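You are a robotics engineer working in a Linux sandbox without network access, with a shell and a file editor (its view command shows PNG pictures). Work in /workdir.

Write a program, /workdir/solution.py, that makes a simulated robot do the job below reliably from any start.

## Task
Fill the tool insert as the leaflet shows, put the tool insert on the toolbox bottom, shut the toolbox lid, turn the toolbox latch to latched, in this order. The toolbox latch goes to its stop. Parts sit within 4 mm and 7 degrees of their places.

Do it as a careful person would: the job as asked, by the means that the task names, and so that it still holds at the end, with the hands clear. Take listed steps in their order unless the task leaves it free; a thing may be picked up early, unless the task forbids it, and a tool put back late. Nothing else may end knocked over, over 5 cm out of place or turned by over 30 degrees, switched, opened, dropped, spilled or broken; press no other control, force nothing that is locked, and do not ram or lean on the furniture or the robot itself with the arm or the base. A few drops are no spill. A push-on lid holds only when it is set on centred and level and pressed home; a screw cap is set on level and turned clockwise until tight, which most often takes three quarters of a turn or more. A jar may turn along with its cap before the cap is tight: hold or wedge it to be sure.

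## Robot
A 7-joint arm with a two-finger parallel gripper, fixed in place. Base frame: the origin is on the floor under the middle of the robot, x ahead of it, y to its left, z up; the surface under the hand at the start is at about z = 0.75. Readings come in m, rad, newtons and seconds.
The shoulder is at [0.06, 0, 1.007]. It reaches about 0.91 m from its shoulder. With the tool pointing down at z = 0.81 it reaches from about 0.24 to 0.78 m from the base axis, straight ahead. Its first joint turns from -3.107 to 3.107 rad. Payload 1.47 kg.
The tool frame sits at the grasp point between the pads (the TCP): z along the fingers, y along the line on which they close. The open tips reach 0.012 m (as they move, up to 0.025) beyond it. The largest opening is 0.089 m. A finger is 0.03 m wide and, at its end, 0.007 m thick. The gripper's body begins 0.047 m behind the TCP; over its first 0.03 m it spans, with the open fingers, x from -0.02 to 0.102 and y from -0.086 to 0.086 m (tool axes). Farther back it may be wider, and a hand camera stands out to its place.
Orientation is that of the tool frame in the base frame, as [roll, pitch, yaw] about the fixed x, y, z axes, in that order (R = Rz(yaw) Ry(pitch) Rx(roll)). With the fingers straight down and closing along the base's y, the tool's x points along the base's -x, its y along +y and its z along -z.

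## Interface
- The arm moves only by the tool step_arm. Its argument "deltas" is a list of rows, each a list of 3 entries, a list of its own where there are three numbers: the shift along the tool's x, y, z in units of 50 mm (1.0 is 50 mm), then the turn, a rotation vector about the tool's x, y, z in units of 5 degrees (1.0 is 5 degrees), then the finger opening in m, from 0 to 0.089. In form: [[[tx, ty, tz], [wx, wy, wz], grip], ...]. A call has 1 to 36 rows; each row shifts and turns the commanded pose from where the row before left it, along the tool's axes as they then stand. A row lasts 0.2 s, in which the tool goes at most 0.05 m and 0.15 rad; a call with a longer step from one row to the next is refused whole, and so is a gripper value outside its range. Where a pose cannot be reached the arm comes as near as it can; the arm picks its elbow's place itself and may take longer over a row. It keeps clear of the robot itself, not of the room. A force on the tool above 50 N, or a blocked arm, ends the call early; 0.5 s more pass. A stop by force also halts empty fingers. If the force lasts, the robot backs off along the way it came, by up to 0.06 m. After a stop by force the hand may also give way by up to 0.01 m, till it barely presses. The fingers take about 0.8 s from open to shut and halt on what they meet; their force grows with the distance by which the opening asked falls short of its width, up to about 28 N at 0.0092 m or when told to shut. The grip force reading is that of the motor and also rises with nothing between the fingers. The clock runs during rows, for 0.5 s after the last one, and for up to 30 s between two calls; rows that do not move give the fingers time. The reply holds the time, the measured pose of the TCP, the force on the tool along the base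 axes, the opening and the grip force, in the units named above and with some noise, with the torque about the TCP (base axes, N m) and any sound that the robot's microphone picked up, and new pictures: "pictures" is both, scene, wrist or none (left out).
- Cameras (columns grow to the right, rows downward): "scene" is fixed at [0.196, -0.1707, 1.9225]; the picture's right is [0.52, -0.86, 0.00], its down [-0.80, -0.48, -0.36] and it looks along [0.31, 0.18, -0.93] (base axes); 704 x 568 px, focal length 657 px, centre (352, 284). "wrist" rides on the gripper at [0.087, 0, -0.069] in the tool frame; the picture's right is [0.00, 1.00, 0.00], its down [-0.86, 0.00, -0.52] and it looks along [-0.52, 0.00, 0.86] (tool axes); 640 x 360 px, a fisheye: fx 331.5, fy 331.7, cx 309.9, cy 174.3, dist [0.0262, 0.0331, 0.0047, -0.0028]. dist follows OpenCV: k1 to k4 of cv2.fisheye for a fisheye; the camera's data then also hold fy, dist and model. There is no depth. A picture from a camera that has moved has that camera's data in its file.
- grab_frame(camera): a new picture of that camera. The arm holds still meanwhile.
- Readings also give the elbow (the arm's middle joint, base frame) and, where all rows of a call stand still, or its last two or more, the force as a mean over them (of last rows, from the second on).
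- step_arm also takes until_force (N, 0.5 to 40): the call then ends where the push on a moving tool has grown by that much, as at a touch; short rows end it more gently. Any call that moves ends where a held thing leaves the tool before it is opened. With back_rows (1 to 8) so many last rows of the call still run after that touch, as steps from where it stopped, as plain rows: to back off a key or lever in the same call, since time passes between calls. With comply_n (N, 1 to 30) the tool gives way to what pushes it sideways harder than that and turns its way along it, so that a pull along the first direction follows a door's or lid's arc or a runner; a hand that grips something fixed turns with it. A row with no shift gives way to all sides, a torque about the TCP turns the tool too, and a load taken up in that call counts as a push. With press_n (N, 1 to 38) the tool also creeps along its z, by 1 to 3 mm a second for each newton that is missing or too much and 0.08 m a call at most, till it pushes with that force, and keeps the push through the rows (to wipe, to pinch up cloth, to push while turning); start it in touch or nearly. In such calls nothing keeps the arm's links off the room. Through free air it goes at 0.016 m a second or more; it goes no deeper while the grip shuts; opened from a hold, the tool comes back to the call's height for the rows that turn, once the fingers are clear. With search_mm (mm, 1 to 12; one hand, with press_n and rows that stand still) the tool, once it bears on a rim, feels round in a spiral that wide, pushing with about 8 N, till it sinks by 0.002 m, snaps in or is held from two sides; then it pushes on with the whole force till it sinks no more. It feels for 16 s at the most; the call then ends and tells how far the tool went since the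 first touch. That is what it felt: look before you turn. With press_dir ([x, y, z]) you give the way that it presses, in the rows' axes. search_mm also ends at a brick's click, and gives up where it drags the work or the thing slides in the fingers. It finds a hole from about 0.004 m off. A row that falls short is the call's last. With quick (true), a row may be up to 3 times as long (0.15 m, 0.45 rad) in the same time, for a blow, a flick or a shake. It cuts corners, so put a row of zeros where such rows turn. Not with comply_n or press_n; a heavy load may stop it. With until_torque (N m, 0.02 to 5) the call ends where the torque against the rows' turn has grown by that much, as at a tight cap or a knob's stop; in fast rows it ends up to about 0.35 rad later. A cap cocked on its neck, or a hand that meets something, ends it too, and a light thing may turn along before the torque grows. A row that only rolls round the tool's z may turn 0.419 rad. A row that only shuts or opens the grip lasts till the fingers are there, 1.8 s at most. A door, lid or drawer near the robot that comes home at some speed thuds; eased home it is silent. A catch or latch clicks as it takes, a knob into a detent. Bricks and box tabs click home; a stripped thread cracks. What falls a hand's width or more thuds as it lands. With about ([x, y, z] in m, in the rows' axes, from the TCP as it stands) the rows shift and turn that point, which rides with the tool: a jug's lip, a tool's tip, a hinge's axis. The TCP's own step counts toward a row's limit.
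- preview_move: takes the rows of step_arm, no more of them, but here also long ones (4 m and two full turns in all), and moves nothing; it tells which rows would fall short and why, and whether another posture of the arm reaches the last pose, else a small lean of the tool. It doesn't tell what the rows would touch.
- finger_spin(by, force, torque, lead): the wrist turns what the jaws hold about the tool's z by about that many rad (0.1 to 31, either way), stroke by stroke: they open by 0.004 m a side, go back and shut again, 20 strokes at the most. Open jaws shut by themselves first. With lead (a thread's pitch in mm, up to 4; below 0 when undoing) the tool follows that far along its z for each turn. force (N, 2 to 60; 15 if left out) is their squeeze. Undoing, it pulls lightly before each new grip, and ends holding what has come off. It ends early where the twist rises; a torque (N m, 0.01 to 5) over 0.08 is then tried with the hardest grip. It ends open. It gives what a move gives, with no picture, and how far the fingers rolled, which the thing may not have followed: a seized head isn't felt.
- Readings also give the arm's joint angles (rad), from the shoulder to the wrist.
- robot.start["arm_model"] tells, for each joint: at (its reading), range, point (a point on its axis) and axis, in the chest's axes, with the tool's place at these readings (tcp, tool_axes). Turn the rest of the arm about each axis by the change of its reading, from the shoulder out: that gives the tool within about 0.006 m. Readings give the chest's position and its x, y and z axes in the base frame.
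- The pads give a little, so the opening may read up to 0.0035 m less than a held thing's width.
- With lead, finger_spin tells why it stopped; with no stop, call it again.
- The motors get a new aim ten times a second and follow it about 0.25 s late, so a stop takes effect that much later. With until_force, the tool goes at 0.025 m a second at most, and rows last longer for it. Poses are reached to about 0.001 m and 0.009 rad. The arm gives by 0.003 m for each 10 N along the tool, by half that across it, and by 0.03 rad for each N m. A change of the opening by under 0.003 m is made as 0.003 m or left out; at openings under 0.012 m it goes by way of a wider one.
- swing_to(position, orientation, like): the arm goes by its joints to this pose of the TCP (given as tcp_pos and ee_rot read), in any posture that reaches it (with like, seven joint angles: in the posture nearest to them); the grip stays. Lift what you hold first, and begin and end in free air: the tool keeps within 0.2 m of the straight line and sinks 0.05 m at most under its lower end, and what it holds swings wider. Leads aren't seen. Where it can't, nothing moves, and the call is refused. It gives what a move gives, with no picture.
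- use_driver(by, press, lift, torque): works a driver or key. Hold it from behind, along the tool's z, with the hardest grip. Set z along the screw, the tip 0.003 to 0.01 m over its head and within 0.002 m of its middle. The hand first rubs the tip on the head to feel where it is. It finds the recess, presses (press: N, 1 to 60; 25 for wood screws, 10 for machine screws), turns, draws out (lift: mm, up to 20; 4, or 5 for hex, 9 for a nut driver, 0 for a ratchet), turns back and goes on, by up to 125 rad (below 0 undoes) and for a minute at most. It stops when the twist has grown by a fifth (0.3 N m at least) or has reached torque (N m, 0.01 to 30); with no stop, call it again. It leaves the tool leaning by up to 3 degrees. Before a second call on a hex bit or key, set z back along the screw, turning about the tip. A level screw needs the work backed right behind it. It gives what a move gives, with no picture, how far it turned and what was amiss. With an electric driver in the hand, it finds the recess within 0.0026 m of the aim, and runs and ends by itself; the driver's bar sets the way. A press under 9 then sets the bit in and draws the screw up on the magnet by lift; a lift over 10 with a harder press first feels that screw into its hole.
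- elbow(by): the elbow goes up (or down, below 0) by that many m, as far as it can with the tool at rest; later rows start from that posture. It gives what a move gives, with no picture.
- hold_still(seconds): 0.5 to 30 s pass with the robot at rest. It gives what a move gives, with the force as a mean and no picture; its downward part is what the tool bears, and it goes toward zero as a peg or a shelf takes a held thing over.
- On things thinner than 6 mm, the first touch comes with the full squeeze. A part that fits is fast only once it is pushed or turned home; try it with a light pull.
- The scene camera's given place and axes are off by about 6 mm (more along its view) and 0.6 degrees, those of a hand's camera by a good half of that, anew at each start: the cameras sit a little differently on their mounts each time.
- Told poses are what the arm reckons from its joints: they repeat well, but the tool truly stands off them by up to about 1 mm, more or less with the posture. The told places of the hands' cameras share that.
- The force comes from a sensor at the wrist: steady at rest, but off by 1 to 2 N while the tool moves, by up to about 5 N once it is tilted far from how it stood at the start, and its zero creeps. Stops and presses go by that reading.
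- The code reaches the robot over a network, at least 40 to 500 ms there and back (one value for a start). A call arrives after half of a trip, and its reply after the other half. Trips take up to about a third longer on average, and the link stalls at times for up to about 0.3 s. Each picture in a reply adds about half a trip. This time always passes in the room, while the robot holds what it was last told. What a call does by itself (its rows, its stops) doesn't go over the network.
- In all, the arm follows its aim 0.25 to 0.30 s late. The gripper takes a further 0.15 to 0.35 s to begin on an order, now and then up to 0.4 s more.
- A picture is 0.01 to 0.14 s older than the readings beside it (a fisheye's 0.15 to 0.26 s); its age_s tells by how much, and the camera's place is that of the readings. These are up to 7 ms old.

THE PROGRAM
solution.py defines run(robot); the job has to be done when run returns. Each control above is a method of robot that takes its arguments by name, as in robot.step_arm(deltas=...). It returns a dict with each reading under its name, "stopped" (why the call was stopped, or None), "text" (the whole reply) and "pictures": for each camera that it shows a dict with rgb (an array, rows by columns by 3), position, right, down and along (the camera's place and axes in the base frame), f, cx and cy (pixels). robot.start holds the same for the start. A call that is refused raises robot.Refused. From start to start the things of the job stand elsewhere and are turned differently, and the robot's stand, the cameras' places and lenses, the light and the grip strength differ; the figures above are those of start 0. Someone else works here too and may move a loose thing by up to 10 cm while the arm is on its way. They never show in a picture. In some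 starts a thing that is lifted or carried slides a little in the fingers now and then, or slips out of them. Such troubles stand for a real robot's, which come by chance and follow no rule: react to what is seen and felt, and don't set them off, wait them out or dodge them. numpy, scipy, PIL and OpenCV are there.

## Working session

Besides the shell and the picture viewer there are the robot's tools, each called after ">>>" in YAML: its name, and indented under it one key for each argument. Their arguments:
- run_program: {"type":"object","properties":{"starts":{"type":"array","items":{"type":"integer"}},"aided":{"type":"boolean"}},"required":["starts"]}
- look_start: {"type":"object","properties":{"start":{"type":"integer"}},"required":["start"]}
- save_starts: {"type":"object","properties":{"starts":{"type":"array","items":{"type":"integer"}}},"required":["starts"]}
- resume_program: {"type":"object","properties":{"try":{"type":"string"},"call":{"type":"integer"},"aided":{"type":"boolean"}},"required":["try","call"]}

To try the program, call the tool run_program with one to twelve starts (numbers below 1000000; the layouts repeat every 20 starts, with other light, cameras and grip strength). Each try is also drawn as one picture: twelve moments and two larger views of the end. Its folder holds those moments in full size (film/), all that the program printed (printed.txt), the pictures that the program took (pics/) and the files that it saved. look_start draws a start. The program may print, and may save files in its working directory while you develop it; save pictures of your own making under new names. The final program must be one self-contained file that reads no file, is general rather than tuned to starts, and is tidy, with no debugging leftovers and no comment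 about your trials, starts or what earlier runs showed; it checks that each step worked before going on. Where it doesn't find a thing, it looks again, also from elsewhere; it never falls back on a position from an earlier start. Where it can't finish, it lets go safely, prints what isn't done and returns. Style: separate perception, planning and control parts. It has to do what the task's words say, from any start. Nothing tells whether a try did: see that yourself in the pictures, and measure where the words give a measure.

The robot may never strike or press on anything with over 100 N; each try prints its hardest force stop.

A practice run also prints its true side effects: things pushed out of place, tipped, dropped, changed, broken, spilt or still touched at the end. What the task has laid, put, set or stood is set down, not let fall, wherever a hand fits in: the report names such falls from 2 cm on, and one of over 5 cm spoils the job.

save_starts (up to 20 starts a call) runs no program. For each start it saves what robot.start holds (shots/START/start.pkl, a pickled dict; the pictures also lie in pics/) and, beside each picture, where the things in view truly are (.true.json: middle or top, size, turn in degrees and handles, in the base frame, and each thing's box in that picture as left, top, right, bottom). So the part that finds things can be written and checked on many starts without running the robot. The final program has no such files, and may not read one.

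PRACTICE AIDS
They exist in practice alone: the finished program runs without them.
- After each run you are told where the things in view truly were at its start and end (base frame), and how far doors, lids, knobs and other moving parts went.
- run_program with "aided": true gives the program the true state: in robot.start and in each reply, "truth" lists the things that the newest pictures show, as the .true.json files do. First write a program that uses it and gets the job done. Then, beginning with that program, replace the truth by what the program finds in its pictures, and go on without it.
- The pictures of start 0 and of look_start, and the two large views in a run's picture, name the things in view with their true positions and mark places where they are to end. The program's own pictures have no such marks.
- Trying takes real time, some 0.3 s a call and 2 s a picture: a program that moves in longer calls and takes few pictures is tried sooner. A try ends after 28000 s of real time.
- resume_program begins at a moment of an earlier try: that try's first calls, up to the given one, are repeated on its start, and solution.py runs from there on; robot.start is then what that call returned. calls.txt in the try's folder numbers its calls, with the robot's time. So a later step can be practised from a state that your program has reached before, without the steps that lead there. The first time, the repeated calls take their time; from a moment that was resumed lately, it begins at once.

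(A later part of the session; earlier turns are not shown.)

```bash
cd /workdir; cat src/b_perception.py
```

```text
# ======================================================================================
# Perception: a coarse search by colour, then a fit of the thing's outline to the edges
# ======================================================================================

class Camera:
    """What is learnt about the wrist camera: how it sits on its mount, and its colour cast."""

    def __init__(self):
        self.mount = np.eye(4)
        self.gains = np.ones(3, np.float32)

    def balance(self, pictures):
        """Set the colour gains so that the table, which fills most of the pictures, looks like wood."""
        pixels = np.vstack([p["rgb"][::4, ::4].reshape(-1, 3) for p in pictures]) + 1.0
        pixels = pixels[pixels.sum(axis=1) > np.median(pixels.sum(axis=1)) * 0.8]
        gains = COLOURS["wood"] / np.median(pixels / pixels[:, 1:2], axis=0)
        self.gains = (gains / gains[1]).astype(np.float32)


def tint(rgb):
    """Two coordinates of colour that don't change with the light's strength, and the brightness."""
    axes = np.array([[0.707, -0.707, 0], [0.408, 0.408, -0.816], [0.333, 0.333, 0.333]], np.float32)
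    return np.log(rgb + 0.04) @ axes.T


def between(values, low, high, soft):
    return np.clip(np.minimum(values - low, high - values) / soft + 0.5, 0, 1)


def colour_chance(tints, colour):
    """How well the tints suit this colour, which glare may pale and the wood around may bleed into."""
    hues, wood = tints[..., :2], tint(COLOURS["wood"])[:2]
    warmth = hues @ unit(wood)
    vividness = norm(hues - np.clip(warmth, 0, 0.4)[..., None] * unit(wood), axis=-1)
    if colour in PLAIN_COLOURS:
        warm, bright, vivid = PLAIN_COLOURS[colour]
        return between(warmth, *warm, 0.05) * between(tints[..., 2], *bright, 0.3) * between(vividness, -1, vivid, 0.04)
    pure, near = tint(COLOURS[colour])[:2], 0.0
    for base in (0 * wood, 0.5 * wood, wood):
        share = np.clip((hues - base) @ (pure - base) / norm(pure - base) ** 2, 0, 1.7)
        off = norm(hues - base - share[..., None] * (pure - base), axis=-1)
        near = np.maximum(near, np.exp(-0.5 * (off / (0.025 + 0.08 * share * norm(pure))) ** 2))
    return near * between(vividness, 0.1, 9, 0.1)


class View:
    """A picture of the wrist camera, with the hand's pose and opening at that time."""

    def __init__(self, picture, camera, hand, gap):
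        self.camera, self.hand = camera, hand
        self.fingers = Thing("fingers", blocks(*(b + [[-1, -0.6, 0], [1, 0.6, 1]] for b in finger_boxes(gap)[:6])))
        axes = Rotation.from_matrix(np.transpose([picture["right"], picture["down"], picture["along"]]))
        self.told = frame(axes.as_matrix(), 1000 * np.array(picture["position"]))
        self.focal = np.array([picture["f"], picture.get("fy", picture["f"])])
        self.centre = np.array([picture["cx"], picture["cy"]])
        self.distortion = np.r_[1.0, picture["dist"]]
        image = cv2.GaussianBlur(picture["rgb"].astype(np.float32), (0, 0), 0.7) * camera.gains
        self.image = image * float(COLOURS["wood"][1] / np.percentile(image[::4, ::4, 1], 65))
        self.size = np.array(image.shape[1::-1])
        self._chances = {}

    @property
    def pose(self):
        return self.told @ self.camera.mount

    @property
    def eye(self):
        return self.pose[:3, 3]

    def project(self, points):
        local = apply(inv(self.pose), points)
        off_axis = np.hypot(local[..., :1], local[..., 1:2]) + 1e-9
        angle = np.arctan2(off_axis, local[..., 2:])
        bent = angle * np.polyval(self.distortion[::-1], np.minimum(angle, 1.3) ** 2)
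        return self.centre + self.focal * local[..., :2] * bent / off_axis

    def sample(self, pixels, image=None):
        image = self.image if image is None else image
        return cv2.remap(image, pixels.astype(np.float32), None, cv2.INTER_LINEAR)

    def chance(self, colour):
        """For each pixel, the chance that it has this colour."""
        if colour not in self._chances:
            self._chances[colour] = colour_chance(tint(self.image), colour).astype(np.float32)
        return self._chances[colour]

    def shows(self, points, known=()):
        """Which points lie in the picture, and behind neither the fingers nor the known (thing, pose)."""
        pixels = self.project(points)
        seen = ((pixels > 5) & (pixels < self.size - 6)).all(axis=-1)
        for thing, pose in [(self.fingers, self.hand), *known]:
            seen[seen] = ~hides(thing, apply(inv(pose), points[seen]), apply(inv(pose), self.eye))
        return seen

    def uncovered(self, known=()):
        """A picture that is 0 where the fingers or the known (thing, pose) stand up from the table, else 1."""
        mask = np.ones(self.image.shape[:2], np.float32)
        for thing, pose in [(self.fingers, self.hand), *known]:
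            for piece in thing.pieces:
                points = apply(pose, silhouette(piece, apply(inv(pose), self.eye), 0.02)[0])
                points = points[apply(inv(self.pose), points)[:, 2] > 0]
                if len(points) > 2 and points[:, 2].max() > TABLE + BOARD_TOP + 1:
                    cv2.fillPoly(mask, [self.project(points).round().astype(np.int32)], 0.0)
        return mask


def hides(thing, points, eye):
    """Which points the thing hides from the eye; all in the thing's frame."""
    rays = unit(eye - points)
    centre = thing.vertices.mean(axis=0)
    hidden = norm(np.cross(centre - points, rays), axis=1) < norm(thing.vertices - centre, axis=1).max()
    if hidden.any():
        hidden[hidden] = np.any([piece.crossing(points[hidden], rays[hidden]) > 1.0 for piece in thing.pieces], axis=0)
    return hidden


def silhouette(piece, eye, spacing):
    """Points on the piece's contour at about this angle apart, its direction there, and the way out."""
    rays = piece.vertices - eye
    ahead = unit(unit(rays).mean(axis=0))
    right = unit(np.cross(ahead, (0.36, 0.48, 0.8)))
    flat = rays @ np.c_[right, np.cross(ahead, right)] / np.maximum(rays @ ahead, 1e-3)[:, None]
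    ring = cv2.convexHull(flat.astype(np.float32), returnPoints=False)[:, 0]
    ring = np.r_[ring, ring[0]]
    walked = np.r_[0, np.cumsum(norm(np.diff(unit(rays[ring]), axis=0), axis=1))]
    count = int(walked[-1] / spacing) + 4
    side, share = np.divmod(np.interp((np.arange(count) + 0.5) * walked[-1] / count, walked, range(len(ring))), 1)
    starts, ways = piece.vertices[ring[side.astype(int)]], np.diff(piece.vertices[ring], axis=0)[side.astype(int)]
    points = starts + share[:, None] * ways
    return points, unit(ways), unit(np.cross(ways, points - eye))


def outline_of(thing, eye):
    """The edges that the thing shows to an eye in its frame.

    Each sample holds a point, the edge's direction, the way out, and the colour inside the edge.
    """
    spacing = np.clip(np.ptp(thing.vertices, axis=0).max() / norm(eye) / 30, 0.006, 0.016)
    edges = [(piece.colour, *silhouette(piece, eye, spacing)) for piece in thing.pieces if piece.colour]
    contours = sum(len(edge[1]) for edge in edges)
    outline = np.vstack([np.stack(np.broadcast_arrays(*edge, COLOURS[colour]), axis=1)
                         for colour, *edge in [*edges, *thing.marks]])
    beside = outline[:, 0] + 0.25 * outline[:, 2]
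    rays = unit(eye - beside)
    keep = np.ones(len(outline), bool)
    for piece in thing.pieces:
        depth = piece.crossing(beside, rays)
        keep &= depth < 1.0
        if piece.colour:
            seam = np.isfinite(depth) & (outline[:, 3] == COLOURS[piece.colour]).all(axis=1)
            keep[:contours] &= ~seam[:contours]
    return outline[keep]


def visible_outline(thing, pose, view, known):
    outline = outline_of(thing, apply(inv(pose), view.eye))
    outline[:, :3] = outline[:, :3] @ pose[:3, :3].T
    outline[:, 0] += pose[:3, 3]
    return outline[view.shows(outline[:, 0], known)]


def find_edges(view, outline, reach):
    """Search across each sample for the step from its colour to the background.

    Returns the normals in the picture, the distances to the steps in pixels, and which were found.
    """
    points, tangents, outward, colours = outline.transpose(1, 0, 2)
    pixels = view.project(points)
    along = unit(view.project(points + 0.1 * tangents) - pixels)
    normals = along[:, ::-1] * (1, -1)
    normals *= np.sign(np.sum(normals * (view.project(points + 0.1 * outward) - pixels), axis=1))[:, None]
    steps = np.arange(-reach - 1, reach + 1.01, 0.5)
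    lines = pixels[:, None] + steps[:, None] * normals[:, None]
    profiles = np.mean([view.sample(np.clip(lines + side * along[:, None], 0, view.size - 1))
                        for side in (-1, 0, 1)], axis=0)
    inside, background = profiles[:, max(0, len(steps) // 2 - 5)], profiles[:, -1]
    lighting = inside.sum(axis=1, keepdims=True) / (colours.sum(axis=1, keepdims=True) + 1e-6)
    lit = colours * np.where(np.ptp(colours, axis=1, keepdims=True) > 0.12, lighting, 1.0)
    hue = lit - unit(background) * np.sum(lit * unit(background), axis=1, keepdims=True)
    contrast = unit(0.75 * hue + 0.25 * (lit - background))
    drops = profiles[:, :-2] - profiles[:, 2:]
    strength = np.where(colours.any(axis=1)[:, None], np.einsum("nsc,nc->ns", drops, contrast),
                        0.6 * norm(drops, axis=2))
    strength /= profiles.mean(axis=(1, 2))[:, None] + 0.05
    before, here, after = strength[:, :-2], strength[:, 1:-1], strength[:, 2:]
    peaks = np.where((here > before) & (here >= after), here, 0) * np.exp(-(steps[2:-2] / reach) ** 2)
    best = np.arange(len(peaks)), peaks.argmax(axis=1)
    bend = np.minimum(before[best] - 2 * here[best] + after[best], -1e-9)
    offsets = steps[2:-2][best[1]] + 0.25 * np.clip((before[best] - after[best]) / bend, -2, 2)
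    return normals, offsets, peaks[best] > 0.035


@dataclass
class Fit:
    pose: np.ndarray
    support: list           # for each view, the share of the visible outline that lies on edges
    strain: float           # how far the views disagree, in units of the arm's usual error
    colour: float = 0.0     # how much of the thing shows its colours
    aloft: bool = False     # whether it rests on something other than an open surface

    @property
    def score(self):
        return np.mean(self.support) + 0.3 * self.colour - 0.05 * self.strain - 0.08 * self.aloft


def twist_rows(gradients, points, pose):
    """How the distances in the picture change with a small shift and turn of this frame."""
    gradients = gradients @ pose[:3, :3]
    return np.c_[gradients, np.cross(apply(inv(pose), points), gradients)]


def fit_outline(thing, guess, views, leeway, reach=8.0, known=(), axes=None, mount_leeway=(0,) * 6):
    """Move the thing from the guess until its outline lies on the edges of the views.

    `leeway` tells how far it may be expected to shift along and turn about the `axes`, by default level
    ones at its origin. With `mount_leeway`, the camera's mount is corrected along with it. Each of
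    several views may also be a little off by itself, as the arm's poses are.
    """
    camera, pose = views[0].camera, guess
    axes = level_frame(guess) if axes is None else axes
    on_axes = inv(axes) @ guess
    slack = np.repeat([0.004 * norm(view.eye - guess[:3, 3]) * (len(views) > 1) for view in views], 3)
    stiffness = 1 / np.maximum(np.r_[leeway, mount_leeway, slack], 1e-6) ** 2
    moved, support = np.zeros(len(stiffness)), []
    for reach in np.r_[np.geomspace(reach, 2.0, 6), 2.0, 2.0]:
        rows, misses, support = [np.zeros((0, len(moved)))], [np.zeros(0)], []
        for view, offset, own in zip(views, moved[12:].reshape(-1, 3), np.eye(len(views))):
            outline = visible_outline(thing, shift(*offset) @ pose, view, known)
            if len(outline) < 6:
                support.append(0.0)
                continue
            normals, offsets, found = find_edges(view, outline, reach)
            points = outline[found, 0]
            slopes = view.project(points + 0.1 * np.eye(3)[:, None]) - view.project(points)
            gradients = np.einsum("anp,np->na", slopes, normals[found]) / 0.1
            rows.append(np.c_[twist_rows(gradients, points, axes), -twist_rows(gradients, points, view.pose),
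                              np.kron(own, gradients)])
            misses.append(offsets[found])
            support.append(np.mean(found & (np.abs(offsets) < 1.2)))
        rows, misses = np.vstack(rows), np.concatenate(misses)
        step = np.zeros(len(moved))
        for spread in np.geomspace(reach, max(0.4, reach / 5), 6):
            weights = 0.5 / (1 + ((misses - rows @ step) / spread) ** 2)
            step = np.linalg.solve(rows.T * weights @ rows + np.diag(stiffness),
                                   rows.T @ (weights * misses) - stiffness * moved)
        moved += step
        axes = axes @ shift(*step[:3]) @ turn(*step[3:6])
        pose = axes @ on_axes
        camera.mount = camera.mount @ shift(*step[6:9]) @ turn(*step[9:12])
    return Fit(pose, support, norm((moved * stiffness ** 0.5)[12:].reshape(-1, 3), axis=1).max())


def colour_share(view, colour, points, known):
    """For each of the points that the view shows, the chance that it has this colour."""
    points = points[view.shows(points, known)]
    return colour_chance(tint(view.sample(view.project(points)[None])[0]), colour) if len(points) else np.zeros(0)


def showing(thing, pose, views, known):
    return [view for view in views if len(visible_outline(thing, pose, view, known)) >= 12]


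def colour_match(thing, pose, views, known):
    """How much of the thing shows its colours; nothing for a socket that looks more like another one."""
    def share(probes):
        chances = np.concatenate([colour_share(view, colour, apply(pose, points), known)
                                  for view in views for colour, points in probes])
        return chances.mean() if len(chances) else 0.0

    own = [(colour, points) for colour, weight, points in thing.probes if weight > 0 and colour != "wood"]
    if not thing.is_socket:
        return share(own)
    (colour, points), = own
    rival = max(share([(other, points)]) for other in SLEEVES if other not in (colour, "white"))
    return share(own) * (rival < (0.1 if colour == "white" else share(own)))


def track(thing, guess, views, leeway, reach=8.0, known=(), axes=None):
    """The thing's fit near the guess, or None if the views don't show it there."""
    views = showing(thing, guess, views, known)
    if not views:
        return None
    fit = fit_outline(thing, guess, views, leeway, reach, known, axes)
    fit.colour = colour_match(thing, fit.pose, views, known)
    return fit if min(fit.support) >= 0.5 and fit.strain < 2.5 else None


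def search(thing, rest, views, area, cell, known=(), count=3):
    """The poses in this area, resting so, at which the thing's colours suit the views best, with their scores."""
    margin = int(max(norm(points, axis=1).max() for _, _, points in thing.probes) / cell) + 2
    xs, ys = (np.arange(low - margin * cell, high + margin * cell, cell) for low, high in area.T[:2])
    ground = np.stack(np.broadcast_arrays(xs[:, None], ys, 0.0), axis=-1)
    masks = [view.uncovered(known) for view in views]
    pixels, maps, probes = {}, {}, []
    for colour, weight, points in thing.probes:
        for point in apply(rest, points):
            level = 4 * round(point[2] / 4)
            if level not in pixels:
                pixels[level] = [view.project(ground + level * UP).astype(np.float32) for view in views]
            if (colour, level) not in maps:
                seen = sum(view.sample(at, mask) for view, at, mask in zip(views, pixels[level], masks))
                votes = sum(view.sample(at, mask * view.chance(colour))
                            for view, at, mask in zip(views, pixels[level], masks))
                maps[colour, level] = (votes + 0.02) / (seen + 0.06)
            probes.append((maps[colour, level], weight, point))
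    shape = len(xs) - 2 * margin, len(ys) - 2 * margin
    headings = [0.0] if rest[2, 0] > 0.9 else np.linspace(0, 2 * np.pi, min(max(4 * margin, 24), 120), endpoint=False)
    best, best_heading = np.full(shape, -np.inf, np.float32), np.zeros(shape)
    for heading in headings:
        score, spin = np.zeros(shape, np.float32), turn(z=heading)
        for votes, weight, point in probes:
            i, j = margin + np.round(apply(spin, point)[:2] / cell).astype(int)
            score += np.float32(weight) * votes[i:i + shape[0], j:j + shape[1]]
        best_heading[score > best] = heading
        best = np.maximum(best, score)
    best = best / sum(max(weight, 0) for _, weight, _ in probes)
    found, gap = [], max(2, int(10 / cell), margin // 4)
    for _ in range(count):
        i, j = np.unravel_index(cv2.GaussianBlur(best, (0, 0), 0.6).argmax(), shape)
        found.append((best[i, j], shift(xs[margin + i], ys[margin + j]) @ turn(z=best_heading[i, j]) @ rest))
        best[max(i - gap, 0):i + gap, max(j - gap, 0):j + gap] = -1
    return found


def square_around(point, half):
    return np.array([point - half, point + half])


def end_for_end(part, pose):
    """The part turned round about the middle of its coloured stretch."""
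    if part.is_socket:
        return pose @ turn(z=np.pi)
    middle = part.probes[0][2].mean(axis=0)
    turned = turn(z=np.pi) @ frame(pose[:3, :3])
    origin = apply(pose, middle) - apply(turned, middle)
    return shift(*origin[:2], pose[2, 3]) @ turned


def beyond(thing, point, known):
    """How far the point lies outside the known thing's footprint; infinity if the thing isn't known."""
    return min(((np.abs(apply(inv(pose), point)) - thing.vertices.max(axis=0))[:2].max()
                for other, pose in known if other is thing), default=np.inf)


def grounds(point, known):
    """The heights of the open surfaces on which a part may rest at this point: the table and the board."""
    off_board, off_insert = beyond(BOARD, point, known), beyond(INSERT, point, known)
    return [ground for ground, here in ((0.0, off_board > -6), (BOARD_TOP, off_board < 6 or off_board == np.inf))
            if here and off_insert > 0]


def settle(part, fit, known):
    """Give the fit the height and tilt of the part's rest if it is near to one. Tells whether it is possible at all."""
    pose = fit.pose
    rest = part.rests[0 if stands(pose) else -1]
    rise, floors = rise_of(pose if stands(pose) else rest), grounds(pose[:3, 3], known)
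    for ground in floors:
        if abs(rest[2, 3] + ground - pose[2, 3]) < 3 and abs(rise - rise_of(pose)) < 5 * DEG:
            fit.pose = axis_pose((*pose[:2, 3], rest[2, 3] + ground), heading_of(pose), rise)
            return True
    fit.aloft = True
    return pose[2, 3] > rest[2, 3] + min(floors, default=PLATE_TOP) - 3


def wide_apart(views, point):
    """Whether the views look at the point from sides different enough to tell its height."""
    ways = unit([view.eye - point for view in views]).reshape(-1, 3)
    return (ways @ ways.T).min(initial=1.0) < np.cos(35 * DEG)


def best_aligned(thing, poses, shifts, views, known):
    """Of the poses, moved by any of the shifts, the one whose outline runs most along the views' edges."""
    scores = np.zeros((len(poses), len(shifts)))
    for (score, pose), view in itertools.product(zip(scores, poses), views):
        outline = visible_outline(thing, pose, view, known)
        if len(outline):
            along = unit(view.project(outline[:, 0] + 0.1 * outline[:, 1]) - view.project(outline[:, 0]))
            pixels = np.clip(view.project(outline[:, 0] + shifts[:, None]), 2, view.size - 3)
            across, lengthwise = (norm(view.sample(pixels + way) - view.sample(pixels - way), axis=2)
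                                  for way in (along[:, ::-1] * (1, -1), along))
            score += np.tanh((across - lengthwise) / (0.15 * view.sample(pixels).mean(axis=2) + 0.01)).mean(axis=1)
    pose, offset = np.unravel_index(scores.argmax(), scores.shape)
    return shift(*shifts[offset]) @ poses[pose]


def locate(thing, guess, views, known):
    """The fit of a thing that is at rest near the guess, or None."""
    views, lies, reach = showing(thing, guess, views, known), not stands(guess), 10
    if thing.is_socket:
        turned = [axis_pose(guess[:3, 3], heading_of(guess) + spin * DEG, rise_of(guess)) for spin in range(-30, 31, 15)]
        span = np.arange(-10, 10.1, 1.0)
        guess, reach = best_aligned(thing, turned if lies else [guess], lattice(span, span, [0]), views, known), 6
    in_depth = isinstance(thing, Part) and wide_apart(views, guess[:3, 3])
    fit = track(thing, guess, views, (8, 8, 6 * in_depth, 0, 0.1 * in_depth * lies, 0.3 * lies), reach, known)
    return fit if fit and (not in_depth or settle(thing, fit, known)) else None


def track_in_hand(thing, pose, view, pads, known, resting):
    """The fit of a held thing, or None. It may sit askew between the pads, and once lifted slide down and tip."""
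    pads = pads @ turn(y=np.arctan2(-pads[2, 0], -pads[2, 2]))
    leeway = (0.7, 0.4, 0.3, 0.01, 0.01, 0.02) if resting else (0.3, 0.4, 2, 0.01, 0.02, 0.02)

    def fit_among(turns, slides):
        poses = [pads @ turn(*angles * DEG) @ inv(pads) @ pose for angles in turns]
        guess = best_aligned(thing, poses, np.outer(slides, pads[:3, 2]), [view], known)
        return track(thing, guess, [view], leeway, 4, known, pads)

    fits = [track(thing, pose, [view], leeway, 6, known, pads)]
    if thing in SCREWDRIVERS:
        fits.append(fit_among(lattice([0], [0], np.arange(-3, 3.1, 0.5)), [0]))
    if not resting and not any(fit and fit.support[0] > 0.65 for fit in fits):
        tip, slide = (10, 6) if thing in SCREWDRIVERS else (30, 15)
        fits.append(fit_among(lattice([0], np.linspace(-tip, tip, 21), [0]), np.arange(-2, slide, 0.5)))
    return max(filter(None, fits), key=lambda fit: fit.support[0], default=None)


def guesses_for(part, views, area, known):
    """The poses that the colours suggest most for each way and place to rest.

    On the insert, whose own colours are like the parts', they count only if the views can tell the height.
    """
    on_insert = PLATE_TOP + 12 * (not part.is_socket)

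    def may_rest(pose, ground):
        if ground == on_insert:
            return (beyond(INSERT, pose[:3, 3], known) < 30
                    and wide_apart(showing(part, pose, views, known), pose[:3, 3]))
        return ground in grounds(pose[:3, 3], known)

    for rest, ground in itertools.product(part.rests, (0.0, BOARD_TOP, on_insert)):
        found = search(part, shift(z=ground) @ rest, views, area, 2.0 if part.is_socket else 2.5, known, 8)
        for pose in [pose for score, pose in found if score > 0.15 and may_rest(pose, ground)][:3]:
            yield from (pose, end_for_end(part, pose))


def detect(thing, views, area, known):
    """The best fit of the thing anywhere in this area, or None."""
    if isinstance(thing, Part):
        guesses = guesses_for(thing, views, area, known)
    else:
        guesses = [pose for score, pose in search(thing, thing.rests[0], views, area, 5.0, known) if score > 0.15]
    fits = filter(None, [locate(thing, pose, views, known) for pose in guesses])
    return max((fit for fit in fits if np.mean(fit.support) > 0.62 and fit.colour > 0.2),
               key=lambda fit: fit.score, default=None)


def hex_evidence(socket, pose, view):
    """How much better the hexagon than the square drive explains the opening in the socket's +x end."""
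    span = np.arange(-9, 9.1, 0.4)
    face = lattice([0], span, span)
    face = face[norm(face, axis=1) < socket.width / 2 - 0.8]
    centres = lattice([12.7], *[np.arange(-1.5, 1.6, 0.5)] * 2)
    looks = tint(view.sample(view.project(apply(pose, centres[:, None] + face)))) * (1, 1, 0.2)
    looks -= looks.mean(axis=1, keepdims=True)
    looks /= norm(looks, axis=(1, 2), keepdims=True) + 1e-9

    def explained(sides, across):
        flats = np.roll(circle(8 * sides), 1, axis=1).reshape(sides, 8, 3)
        shapes = np.tanh((across / 2 - (flats @ face.T).max(axis=0)) / 0.7)
        return norm(unit(shapes - shapes.mean(axis=1, keepdims=True)) @ looks, axis=2).max()

    return explained(6, socket.width - 5) - explained(4, SQUARE_DRIVE)


def hex_first(socket, pose, views):
    """The socket's pose, turned round if the views show that its x axis points to the drive end."""
    ends, lead = (pose, end_for_end(socket, pose)), 0.0
    for (sign, end), view in itertools.product(zip((1, -1), ends), views):
        if unit(view.eye - end[:3, 3]) @ end[:3, 0] > 0.5 and view.shows(apply(end, [(12.5, 0, 0)]))[0]:
            lead += sign * (hex_evidence(socket, end, view) + 0.12)
    return ends[int(lead < 0)]


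def tab_is_covered(pose, views):
    """Whether the black latch hides the red tab of the toolbox at this pose."""
    chances = [colour_share(view, "lid", apply(pose, SHUT_TAB), ()) for view in views]
    return max((chance.mean() for chance in chances if len(chance)), default=1.0) < 0.25


def bare_table(views, spots):
    """Those of the spots round which the views show nothing but the table."""
    patch = np.vstack([radius * circle(12) for radius in (12, 30, 55, 85)])
    chances = [np.concatenate([colour_share(view, "wood", spot + patch, ()) for view in views]) for spot in spots]
    return [spot for spot, chance in zip(spots, chances) if len(chance) >= len(patch) and chance.mean() > 0.9]
```

```bash
cd /workdir; cat dev/h1.py dev/env.py dev/env2.py dev/see.py dev/pl.sh; ls runs | tail -12
```

```text
exec(open('/workdir/dev/env2.py').read())
import collections
E=collections.defaultdict(list)
for run in sys.argv[1:]:
    run=os.path.basename(run.rstrip('/')); held=None
    for f in fits_of(run):
        if f['who']!='check_hold': continue
        th,V,K=unpack(f); H=hand_of(f['e']); t=[t for t in f['e']['r'].get('truth',[]) if t['name']==NAMES.get(th,th.name)]
        resting=f['e']['tag'].startswith('take')
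        if resting: held=inv(H)@f['guess']
        g=track_in_hand(th,H@held,V[0],f['axes'],K,resting)
        if g: held=inv(H)@g.pose
        if not t: continue
        c=apply(inv(H),1000*np.array(t[0]['centre'])); est=apply(held,(0,0,28.5*(th is INSERT)))
        rise=abs(rise_of(H@held)/DEG); tilt=90-rise if th.is_socket else rise
        if not g or norm(est-c)>3 or (th.is_socket and abs(tilt-t[0]['tilt'])>4 and run[-2:]!='42') or g.support[0]<0.62: print(run[4:],f['e']['i'],th.name[:10],g and np.round(g.support,2),'err',(est-c).round(1),'tilt %.0f'%tilt,t[0]['tilt'],'true',c.round(0))
        if g: E[th.name[:10],resting].append(np.r_[est-c,100*g.support[0]])
for k in sorted(E): print(k,len(E[k]),np.mean(E[k],0).round(1),np.std(E[k],0).round(1))
import sys,time
sys.path.insert(0,'/workdir/dev')
from data import *
exec(''.join(open('/workdir/src/'+f).read() for f in ('a_models.py','b_perception.py','c_planning.py')))
exec(open('/workdir/dev/truthlib.py').read())
np.set_printoptions(precision=2,suppress=True,linewidth=170)
RUNS=['012_start2','012_start17']+['013_start%d'%i for i in (24,39,21,23,27,28,31,38)]
def hand_of(e): return frame(Rotation.from_euler('xyz',e['r']['ee_rot']).as_matrix(),1000*np.array(e['r']['tcp_pos']))
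def view(e,cam): 
    v=View(pic(e),cam,hand_of(e),1000*e['r']['finger_gap']); v.e=e; return v
def setup(run,verbose=False,cal=True):
    L=load_log(run); E=[e for e in L if 'file' in e]; cam=Camera(); cam.balance([pic(e) for e in E if e['tag']=='survey'][:3])
    T=true_poses([e for e in E if e['tag']=='cal'][0]['truth'])
    if not cal: return E,cam,T
    V=[view(e,cam) for e in E if e['tag']=='cal']
    f=fit_outline(INSERT,T[INSERT],V,(20,20,0.5,0,0,0.3),14,mount_leeway=(4,4,4,.01,.01,.01))
    if verbose: print(run,cam.gains,np.array(f.support),f.samples,apply(inv(T[INSERT]),f.pose[:3,3]),round(wrap(heading_of(f.pose)-heading_of(T[INSERT]))/DEG,2),'mount',cam.mount[:3,3],turn_vector(cam.mount)/DEG)
    T[INSERT]=f.pose
    return E,cam,T
def views(E,cam,t): return [view(e,cam) for e in E if e['tag']==t]
def err(P,Q): return np.r_[apply(inv(Q),P[:3,3]),wrap(heading_of(P)-heading_of(Q))/DEG]
def show(v,g=0.7): return (255*np.clip(v.image/1.1,0,1)**g).astype(np.uint8)
def ortho(v,F,xr,yr,res):
    xs=np.arange(xr[0],xr[1],res); ys=np.arange(yr[1],yr[0],-res)
    P=apply(F,np.stack(np.broadcast_arrays(xs[None],ys[:,None],0),-1))
    return v.sample(v.project(P))
def to8(im,g=0.7): return (255*np.clip(im/1.1,0,1)**g).astype(np.uint8)
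def ruled(im,xr,yr,res,step=10):
    im=im.copy()
    for x in np.arange(np.ceil(xr[0]/step),xr[1]/step):
        u=int(round((x*step-xr[0])/res)); im[::6,min(u,im.shape[1]-1)]=(255,0,0); cv2.putText(im,'%d'%round(x*step),(u+2,12),0,0.4,(0,0,0),3);cv2.putText(im,'%d'%round(x*step),(u+2,12),0,0.4,(255,255,0),1)
    for y in np.arange(np.ceil(yr[0]/step),yr[1]/step):
        u=int(round((yr[1]-y*step)/res)); im[min(u,im.shape[0]-1),::6]=(255,0,0); cv2.putText(im,'%d'%round(y*step),(2,u-2),0,0.4,(0,0,0),3);cv2.putText(im,'%d'%round(y*step),(2,u-2),0,0.4,(255,255,0),1)
    return im
def overlay(v,items,known=(),scale=3,pad=14,reach=2.0,full=False):
    im=cv2.resize(show(v),None,fx=scale,fy=scale,interpolation=cv2.INTER_CUBIC); U=[]
    for model,pose in items:
        o=visible_outline(model,pose,v,[k for k in known if k[0] is not model])
        if len(o)==0: continue
        n,off,ok=find_edges(v,o,reach); u=v.project(o[:,0]); U.append(u)
        for a,f,k in zip(u,off,ok): cv2.circle(im,tuple(int(round(x)) for x in (a+0.5)*scale-0.5),1,(0,255,0) if k and abs(f)<1.2 else (255,0,0),-1)
    if full or not U: return im
    u=np.vstack(U); lo=(np.maximum(u.min(0)-pad,0)*scale).astype(int); hi=((u.max(0)+pad)*scale).astype(int)
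    return im[lo[1]:hi[1],lo[0]:hi[0]]
exec(open('/workdir/dev/env.py').read())
THINGS={t.name:t for t in (*PARTS,INSERT,BOARD,LEAFLET,OPEN_TOOLBOX)}
THINGS['toolbox']=OPEN_TOOLBOX
def thing_of(n,shut=False): return SHUT_TOOLBOX if shut else THINGS[n]
def fits_of(run):
    L=load_log(run)
    for e in L:
        for f in e.get('fits',[]):
            f['e']=e; f['L']=L; f['run']=run; yield f
def unpack(f):
    cam=Camera(); cam.mount=f['mount'].copy(); cam.gains=f['gains']
    return thing_of(f['thing'],f['shut']),[view(f['L'][i],cam) for i in f['views']],[(thing_of(n,s),p) for n,s,p in f['known']]

def planner_at(f):
    L=f['L']; sc=Scene()
    for n,s,p in f['known']: sc[thing_of(n,s)]=p
    th=thing_of(f['thing'],f['shut']); sc[th]=f['pose']
    st=[e['state'] for e in L[:f['e']['i']+1] if 'state' in e][-1]
    sc.seated={THINGS[n] for n in st['seated']}-{th}; sc.free_spots=st['spots']
    return Planner(Kinematics(L[0]['r']),sc),th
exec(open('/workdir/dev/env2.py').read())
# see.py RUN from to who [thing] : crops of the fits
run,a,b,who=sys.argv[1],int(sys.argv[2]),int(sys.argv[3]),sys.argv[4]; ims=[]
for f in fits_of(run):
    if a<=f['e']['i']<=b and f['who'].startswith(tuple(who.split(','))) and (len(sys.argv)<6 or f['thing'].startswith(sys.argv[5])):
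        th,V,K=unpack(f); pose=f['pose'] if f['ok'] else f['guess']
        t=[t for t in f['e']['r'].get('truth',[]) if t['name']==NAMES.get(th,th.name)]
        H=hand_of(f['e'])
        print(f['e']['i'],f['who'][:7],f['ok'],'est',apply(inv(H),pose[:3,3]).round(1),'rise %.0f'%(rise_of(pose)/DEG),*(('true',apply(inv(H),1000*np.array(t[0]['centre'])).round(1),'tilt',t[0]['tilt'],'yaw',t[0]['yaw']) if t and 'centre' in t[0] else ()),'gap %.1f'%(1000*f['e']['r']['finger_gap']))
        for v in V:
            sc=3 if th.is_socket else 2
            im=overlay(v,[(th,pose)],K,scale=sc,full=True); u=(v.project(pose[:3,3])*sc).astype(int)
            im=cv2.getRectSubPix(im,(380,380),tuple(map(float,u))) if th.is_socket else im[:,430:810] if f["who"][:3]!="loc" and th is not INSERT else cv2.resize(im,None,fx=.5,fy=.5)
            cv2.putText(im,str(f['e']['i']),(3,20),0,.7,(255,255,0),2); ims.append(im)
save('a',grid(ims,min(len(ims),5 if ims[0].shape[1]<400 else 3)))
#!/bin/bash
# pl.sh run from to : compact log
sed -n "${2:-1},${3:-\$}p" /workdir/runs/$1/p.txt | grep -v ' swing 0' | sed -e 's/ q \[[^]]*\]//' -e 's/step_ //' -e 's/^ *//' -e "s/{'until_force': /u/" -e 's/  */ /g' | cut -c1-${4:-170}
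014_start0
014_start6
015_start0
015_start6
016_start42
016_start43
016_start44
016_start46
016_start48
016_start57
016_start58
016_start59
```

```bash
cd /workdir; cat src/a_models.py
```

```text
"""Fill a tool insert, put it into the toolbox, shut the lid and latch it.

Lengths are in millimetres and angles in radians; poses are 4 x 4 matrices.
The file has five parts: models, perception, planning, control and the job.
"""
import functools
import itertools
from dataclasses import dataclass

import cv2
import numpy as np
from numpy.linalg import inv, norm
from scipy.spatial import ConvexHull
from scipy.spatial.distance import cdist
from scipy.spatial.transform import Rotation

# ======================================================================================
# Geometry and models of the things
# ======================================================================================

DEG = np.pi / 180
TABLE = 750.0
UP = np.array([0.0, 0.0, 1.0])


def frame(rotation=None, origin=(0, 0, 0)):
    pose = np.eye(4)
    if rotation is not None:
        pose[:3, :3] = rotation
    pose[:3, 3] = origin
    return pose


def shift(x=0.0, y=0.0, z=0.0):
    return frame(origin=(x, y, z))


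def turn(x=0.0, y=0.0, z=0.0):
    """The rotation with this rotation vector."""
    return frame(cv2.Rodrigues(np.array([x, y, z], float))[0])


def turn_vector(pose):
    return cv2.Rodrigues(pose[:3, :3].copy())[0].ravel()


def wrap(angle):
    return (angle + np.pi) % (2 * np.pi) - np.pi


def apply(pose, points):
    return np.asarray(points, float) @ pose[:3, :3].T + pose[:3, 3]


def unit(vectors):
    vectors = np.asarray(vectors, float)
    return vectors / (norm(vectors, axis=-1, keepdims=True) + 1e-12)


def heading_of(pose):
    return np.arctan2(pose[1, 0], pose[0, 0])


def rise_of(pose):
    """Angle of the pose's x axis over the horizontal."""
    return np.arcsin(np.clip(pose[2, 0], -1, 1))


def stands(pose):
    return abs(rise_of(pose)) > np.pi / 4


def level_frame(pose):
    return shift(*pose[:3, 3]) @ turn(z=heading_of(pose))


def apart(a, b):
    """The distance between two poses, and the angle between their x axes."""
    return norm(a[:3, 3] - b[:3, 3]), np.arccos(np.clip(a[:3, 0] @ b[:3, 0], -1, 1))


def axis_pose(origin, heading, rise=0.0):
    """Pose with its x axis along this heading and rise, and a level y axis."""
    return shift(*origin) @ turn(z=heading) @ turn(y=-rise)


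def hand_pose(heading=0.0, pitch=0.0, roll=0.0):
    """Fingers down with the camera toward the heading; pitch swings the fingers that way."""
    return turn(z=heading) @ turn(x=roll) @ turn(y=-pitch) @ np.diag([1.0, -1.0, -1.0, 1.0])


def box(x, y, z):
    """An axis-aligned box as its lower and upper corner."""
    return np.sort(np.array([x, y, z], float), axis=1).T


def corners(boxes):
    return np.array([c for b in boxes for c in itertools.product(*b.T)])


def circle(count):
    angles = np.arange(count) * 2 * np.pi / count
    return np.c_[np.cos(angles), np.sin(angles), 0 * angles]


def lattice(x, y, z):
    return np.array(list(itertools.product(x, y, z)), float)


def rounded_outline(x, y, z, radius):
    """Points round a level rectangle with rounded corners."""
    ways = circle(16) @ turn(z=1e-3)[:3, :3]
    return np.c_[np.where(ways[:, 0] > 0, x[1] - radius, x[0] + radius),
                 np.where(ways[:, 1] > 0, y[1] - radius, y[0] + radius), np.full(16, z)] + radius * ways


# Colours as they look once the table is balanced to "wood". Bare metal has none of its own.
COLOURS = {name: np.array(rgb, float) for name, rgb in {
    "metal": (0, 0, 0), "wood": (.58, .51, .41), "board": (.66, .54, .37), "white": (.74, .73, .71),
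    "black": (.10, .11, .12), "lid": (.38, .09, .07), "navy": (.12, .13, .29), "blue": (.11, .20, .46),
    "orange": (.64, .27, .15), "amber": (.56, .28, .14), "green": (.15, .36, .19), "yellow": (.56, .44, .12),
    "red": (.48, .16, .15), "pink": (.58, .32, .42), "purple": (.29, .17, .41),
}.items()}

# Colours between grey and wood: their ranges of warmth and of brightness, and how vivid they get.
PLAIN_COLOURS = {"wood": ((0.14, 0.5), (-2.4, 1), 0.05), "board": ((0.28, 0.5), (-2, 1), 0.06),
                 "white": ((-0.1, 0.125), (-1.45, 1), 0.06), "black": ((-0.3, 0.14), (-9, -1.25), 0.18)}


class Piece:
    """A convex piece of a thing. One without a colour shows no edges; a hollow one hides nothing."""

    def __init__(self, vertices, colour=None, hollow=False):
        hull = ConvexHull(vertices)
        self.vertices, self.colour, self.hollow = hull.points[hull.vertices], colour, hollow
        self.planes = np.unique(hull.equations.round(3), axis=0)

    def crossing(self, points, rays):
        """How far along each ray the piece ends, or minus infinity where the ray's line misses it."""
        rates = rays @ self.planes[:, :3].T + 1e-9
        reach = -(points @ self.planes[:, :3].T + self.planes[:, 3]) / rates
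        enters, leaves = np.where(rates < 0, reach, -np.inf).max(axis=1), np.where(rates > 0, reach, np.inf).min(axis=1)
        return np.where((leaves > enters) & (not self.hollow), leaves, -np.inf)


def blocks(*boxes, colour=None):
    return [Piece(corners([b]), colour) for b in boxes]


@dataclass(eq=False)
class Thing:
    name: str
    pieces: list
    probes: list = ()       # (colour, weight, points): where its colours are, or with a weight under 0 are not
    rests: list = (shift(z=TABLE),)     # the ways it can lie, at the base's origin
    marks: list = ()        # (colour, points, tangents, outward): further edges on it
    width: float = 0.0      # how wide it is where the fingers take it
    is_socket: bool = False

    def __post_init__(self):
        self.vertices = np.vstack([piece.vertices for piece in self.pieces])


@dataclass(eq=False)
class Part(Thing):
    """A turned part. Its x axis runs from handle to tip, or from drive end to hex end."""
    profile: np.ndarray = None      # rows of (x, radius)
    seat: np.ndarray = None         # its place in the insert's frame
    grip_at: float = 0.0            # where on the axis the fingers take it

    def radius(self, x):
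        return np.interp(x, *self.profile.T)


def turned_pieces(sections):
    ring = np.roll(circle(20), 1, axis=1)
    return [Piece(np.vstack([(x, 0, 0) + r * ring for x, r in ends]), colour)
            for colour, profile in sections for ends in zip(profile, profile[1:])]


def screwdriver(name, sections, seat, grip_at, width, height, rise):
    colour, handle = max(sections, key=lambda section: max(r for _, r in section[1]))
    profile = np.vstack([section[1] for section in sections])
    along = np.linspace(handle[0][0] + 8, handle[-1][0] - 8, 7)
    beside = np.r_[lattice(along[::2], np.array([-1, 1]) * (width / 2 + 6), [0]), [(profile[0, 0] - 8, 0, 0)]]
    probes = [(colour, 1.0, lattice(along, [0], [0])), (colour, -1.0, beside), ("wood", 0.2, beside),
              ("wood", -0.3, lattice(np.linspace(15, 60, 4), [0], [0])),
              ("wood", 0.3, lattice(np.linspace(25, 60, 2), (-8, 8), [0]))]
    return Part(name, turned_pieces(sections), probes, [axis_pose((0, 0, TABLE + height), 0.0, rise)], profile=profile,
                seat=axis_pose((*seat[:2], 15.0), seat[2]), grip_at=grip_at, width=width)


def socket(colour, size, peg):
    r, sleeve = size / 2 + 2.5, colour.replace("white", "metal")
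    sections = [(None, ((-12.5, r - 1), (-10.2, r - 0.4))), (sleeve, ((-10.2, r), (10, r))),
                (None, ((10, r - 0.3), (10.8, r + 0.2), (13, r - 0.45)))]
    ring, axis = np.roll(circle(36), 1, axis=1), np.array([1.0, 0, 0])
    marks = [(edge, x * axis + radius * ring, np.cross(axis, ring), outward) for edge, x, radius, outward in (
        (sleeve, -10.2, r, -axis), (sleeve, -12.5, 0.56 * SQUARE_DRIVE, ring), ("metal", -12.5, r - 1, ring),
        (sleeve, 10, r, axis), (sleeve, 13, 0.525 * size - 0.1, ring), ("metal", 13, r - 0.4, ring))]
    within, around = lattice((-9, -4, 1), (-r / 2, r / 2), (-r / 2, r / 2)), np.roll(circle(8), 1, axis=1) * (r + 12)
    probes = [(colour, 0.25, within), (colour, -0.3, around), ("wood", 0.1, around)]
    rests = [axis_pose((0, 0, TABLE + 12.5), 0.0, np.pi / 2), shift(z=TABLE + r)]
    return Part(colour + " socket", turned_pieces(sections), probes, rests, marks,
                profile=np.array([(-12.5, r), (12.5, r)]),
                seat=axis_pose((*peg, 13.2), 0.0, np.pi / 2), width=2 * r, is_socket=True)


BOARD_TOP = 9.0
PLATE_TOP = 3.5
SQUARE_DRIVE = 6.35

# The parts in the order of the leaflet. The insert's frame lies in the middle of its plate's
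# top, with x toward the pegs.
SCREWDRIVERS = (
    screwdriver("big cross-head screwdriver",
                [("navy", ((-82, 2.5), (-79.9, 7.4), (-77.5, 10.2), (-71.3, 12.7), (-39.7, 13.2), (-19.7, 10.6),
                           (-10, 8.7), (-3, 9.1), (2.5, 10.7), (6.5, 9.8))),
                 ("metal", ((6.5, 2.4), (79.3, 2.2)))],
                (-30.9, -33.3, 0.0), -38.0, 28.0, 10.3, -3 * DEG),
    screwdriver("slim flat screwdriver",
                [("black", ((-68, 2.4), (-66.2, 4.7), (-63.2, 5.6), (-24.1, 5.5), (-17.7, 3.3), (-11.9, 5.4),
                            (-8.3, 4.5))),
                 ("black", ((-8.3, 1.4), (54.7, 1.4))), ("metal", ((54.7, 1.7), (67.4, 2.0)))],
                (-42.75, 19.0, 0.0), -36.0, 12.0, 5.4, 0.0),
    screwdriver("slim cross-head screwdriver",
                [("orange", ((-67.8, 2.8), (-65.8, 4.9), (-62.9, 5.7), (-24.1, 5.6), (-17.5, 3.4), (-11.9, 5.6),
                             (-8.1, 4.6))),
                 ("metal", ((-8.1, 1.4), (68, 1.3)))],
                (-19.4, 40.5, np.pi), -36.0, 12.0, 5.3, -2.9 * DEG),
    screwdriver("mains tester",
                [("amber", ((-68.9, 2.8), (-66.8, 5.8), (-59.7, 6.1))),
                 ("blue", ((-59.7, 5.6), (-54.8, 7.1), (-20.1, 7.1), (-10.9, 4.5), (-2.4, 6.1), (4.3, 3.6),
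                           (49.3, 3), (52.4, 1.5))),
                 ("metal", ((52.4, 1.5), (68.4, 1.3)))],
                (-19.75, -2.8, np.pi), -27.0, 15.0, 6.5, -2.1 * DEG),
)
SLEEVES = {"green": 10, "yellow": 8, "red": 7, "pink": 13, "purple": 12, "white": 11}
SOCKETS = tuple(socket(*sleeve, peg) for sleeve, peg in zip(SLEEVES.items(), itertools.product((69.3, 99.3), (-33, 0, 33))))
PARTS = SCREWDRIVERS + SOCKETS
TESTER = SCREWDRIVERS[3]
PEG_HEIGHT = 11.0

PLATE = box((-114, 114), (-50.5, 50.5), (-PLATE_TOP, 0))
HANDLE = box((47.3, 59.3), (-16, 16), (42, 60.5))
WALLS = (HANDLE, box((50.5, 55.5), (-16, 16), (0, 42)), box((50.5, 55.5), (-50.5, 50.5), (0, 20)),
         box((-116, -112.3), (-51.5, 51.5), (-4.5, 18)))
CRADLES = {
    "navy": (box((-93, -88), (-50, -16.3), (0, 19.5)), box((13.3, 18.6), (-39.1, -27.4), (0, 20.5))),
    "black": (box((-103, -98), (10, 28), (0, 19)), box((-7.6, -2.4), (14.3, 23.9), (0, 19.6)),
              box((26.6, 29.3), (14.9, 23.2), (0, 16.5))),
    "orange": (box((36.5, 41.7), (31.2, 49.4), (0, 18.6)), box((-58.8, -53.6), (35.4, 45.1), (0, 19.7)),
               box((-92.5, -89.5), (36.3, 44.2), (0, 17))),
    "blue": (box((25.5, 30.5), (-13.7, 7.9), (0, 19.5)), box((-62.7, -57.5), (-9.3, 3.5), (0, 20)),
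             box((-93.7, -90.3), (-7, 1.4), (0, 16.8))),
}
INSERT_BOXES = WALLS + sum(CRADLES.values(), ())


def straight_mark(colour, start, end, outward):
    way = np.subtract(end, start)
    return colour, np.linspace(start, end, int(norm(way) / 6) + 2), unit(way), outward


def tool_insert():
    discs = {part.pieces[1].colour: part.seat[:3, 3] * (1, 1, 0) + 0.7 * UP for part in SOCKETS[:5]}
    ring = circle(30)
    marks = [(colour, centre + 12.5 * ring, np.cross(UP, ring), ring) for colour, centre in discs.items()]
    probes = [(colour, 1.0, centre + 8 * circle(4)) for colour, centre in discs.items()]
    probes.append(("white", 0.5, lattice((-75, -35, 5), (-42, -18, 30), [0.7])))
    pieces = blocks(PLATE, colour="white") + blocks(*WALLS)
    for colour, boxes in CRADLES.items():
        pieces += blocks(*boxes, colour=colour)
    return Thing("tool insert", pieces, probes, [shift(z=TABLE + PLATE_TOP)], marks, width=12.0)


INSERT = tool_insert()

BOARD_SLAB = box((-50, 50), (-65, 65), (0, BOARD_TOP))
BOARD = Thing("board", blocks(BOARD_SLAB, colour="board"),
              [("board", 1.0, lattice((-44, 0, 44), (-59, -20, 20, 59), [BOARD_TOP])),
               ("board", -0.7, np.r_[lattice((-58, 58), (-50, 0, 50), [BOARD_TOP]),
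                                     lattice((-35, 0, 35), (-73, 73), [BOARD_TOP])])])

LEAFLET_LEAN = turn(y=-60 * DEG)
LEAFLET_CARD = box((0, 297), (-210, 210), (-1, 1))
LEAFLET = Thing("leaflet", [Piece(apply(LEAFLET_LEAN, corners([LEAFLET_CARD])), "white")],
                [("white", 1.0, apply(LEAFLET_LEAN, lattice((8, 50), np.linspace(-200, 200, 9), [0]))),
                 ("wood", 2.0, np.r_[lattice([-12], np.linspace(-200, 200, 9), [0]), lattice([0], (-225, 225), [0])])])

# The toolbox's frame lies on the table under the middle of its free bottom, with x toward the hinge.
BOX_FLOOR = 4.0
BOX_BODY = box((-61.8, 80), (-138.4, 138.4), (0, 95))
HINGE = (85.5, 0.0, 95.0)
LATCH_PIVOT = (-65.0, 0.0, 78.0)
LID_OPEN = 120 * DEG
LID_BODY = box((-147.3, -5.5), (-137.3, 137.3), (0, 45))
LID_TAB = box((-154.8, -146), (-16.6, 16.6), (-4, 5))
SHUT_TAB = lattice((-67.5, -66), (-10, -5, 0, 5, 10), [100])
OPEN_TRAY = box((52, 120), (-130, 130), (100, 134))


def lid_pose(angle):
    """The lid's frame, on the hinge, in the toolbox's frame."""
    return shift(*HINGE) @ turn(y=angle)


def shell(*levels):
    """Points round a body with rounded corners, from its (front, back, half width, height) at several levels."""
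    return np.vstack([rounded_outline((front, back), (-y, y), z, 11.5) for front, back, y, z in levels])


RIM = shell((-60.5, 80, 138.9, 88.7), (-60.5, 80, 138.9, 95))
TUB = shell((-52.2, 72, 124.9, 0), (-57.5, 77, 133.8, 88.7))
LID = shell((-146.5, 0, 138.9, 0.7), (-139.7, -8.8, 132.9, 29.5), (-127.1, -20.8, 125.7, 40.3))
ACROSS = np.linspace(-120, 120, 5)
ROUND_THE_BOX = ("wood", 1.0, np.r_[lattice([-85], ACROSS[[0, 1, 3, 4]], [50]), lattice((-40, 20), (-160, 160), [95])])


def open_toolbox():
    lid = lid_pose(LID_OPEN)
    pieces = [Piece(RIM, "black", hollow=True), Piece(apply(lid, LID), "lid"), Piece(apply(lid, corners([LID_TAB])), "lid"),
              *blocks(box((-82, -57), (-20, 20), (44, 84)), box((52, 125), (-142, 142), (95, 134)),
                      box((-57, -52), (-130, 130), (0, 94)),
                      *(box((-55, 76), (side * 128, side * 134), (0, 94)) for side in (1, -1)))]
    probes = [("black", 1.0, lattice((-48, 0, 50), ACROSS, [95])),
              ("lid", 1.5, apply(lid, lattice([-125], ACROSS, [20]))), ROUND_THE_BOX]
    marks = [straight_mark("white", (-48.9, -110, BOX_FLOOR), (-48.9, 110, BOX_FLOOR), (-1, 0, 0))]
    marks += [straight_mark("white", (-40, y, BOX_FLOOR), (58, y, BOX_FLOOR), (0, np.sign(y), 0)) for y in (-124.4, 124.4)]
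    return Thing("open toolbox", pieces, probes, marks=marks)


def shut_toolbox():
    pieces = [Piece(RIM, "black"), Piece(TUB, "black"), Piece(apply(lid_pose(0.0), LID), "lid"),
              *blocks(box((-82, -57), (-20, 20), (44, 104)), box((-56, 76), (-130, 130), (0, 3)))]
    return Thing("shut toolbox", pieces, [("lid", 1.0, lattice((-40, 55), ACROSS, [133])), ROUND_THE_BOX])


OPEN_TOOLBOX, SHUT_TOOLBOX = open_toolbox(), shut_toolbox()

CAMERA_AT = np.array([87.0, 0.0, -69.0])
CAMERA_LOOKS = unit([-0.52, 0.0, 0.86])


def finger_tip(gap):
    """How far the finger tips reach beyond the TCP at this opening."""
    return 25.0 - max(gap / 2 - 6.0, 0.0) ** 2 / 114.0


def finger_boxes(gap):
    tip, inner = finger_tip(gap), gap / 2
    steps = ((7.0, tip), (12.5, tip - 10), (32.0, tip - 37), (52.0, tip - 53))
    return [box((-15.5, 15.5), (side * inner, side * (inner + thick)), (-80, end))
            for thick, end in steps for side in (1, -1)]


def hand_boxes(gap):
    return finger_boxes(gap) + [box((-37, 37), (-51, 51), (-150, -47)),
                                box((30, 106), (-22, 22), (-150, -63)),
                                box((-56, -33), (-20, 20), (-150, -82))]
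```

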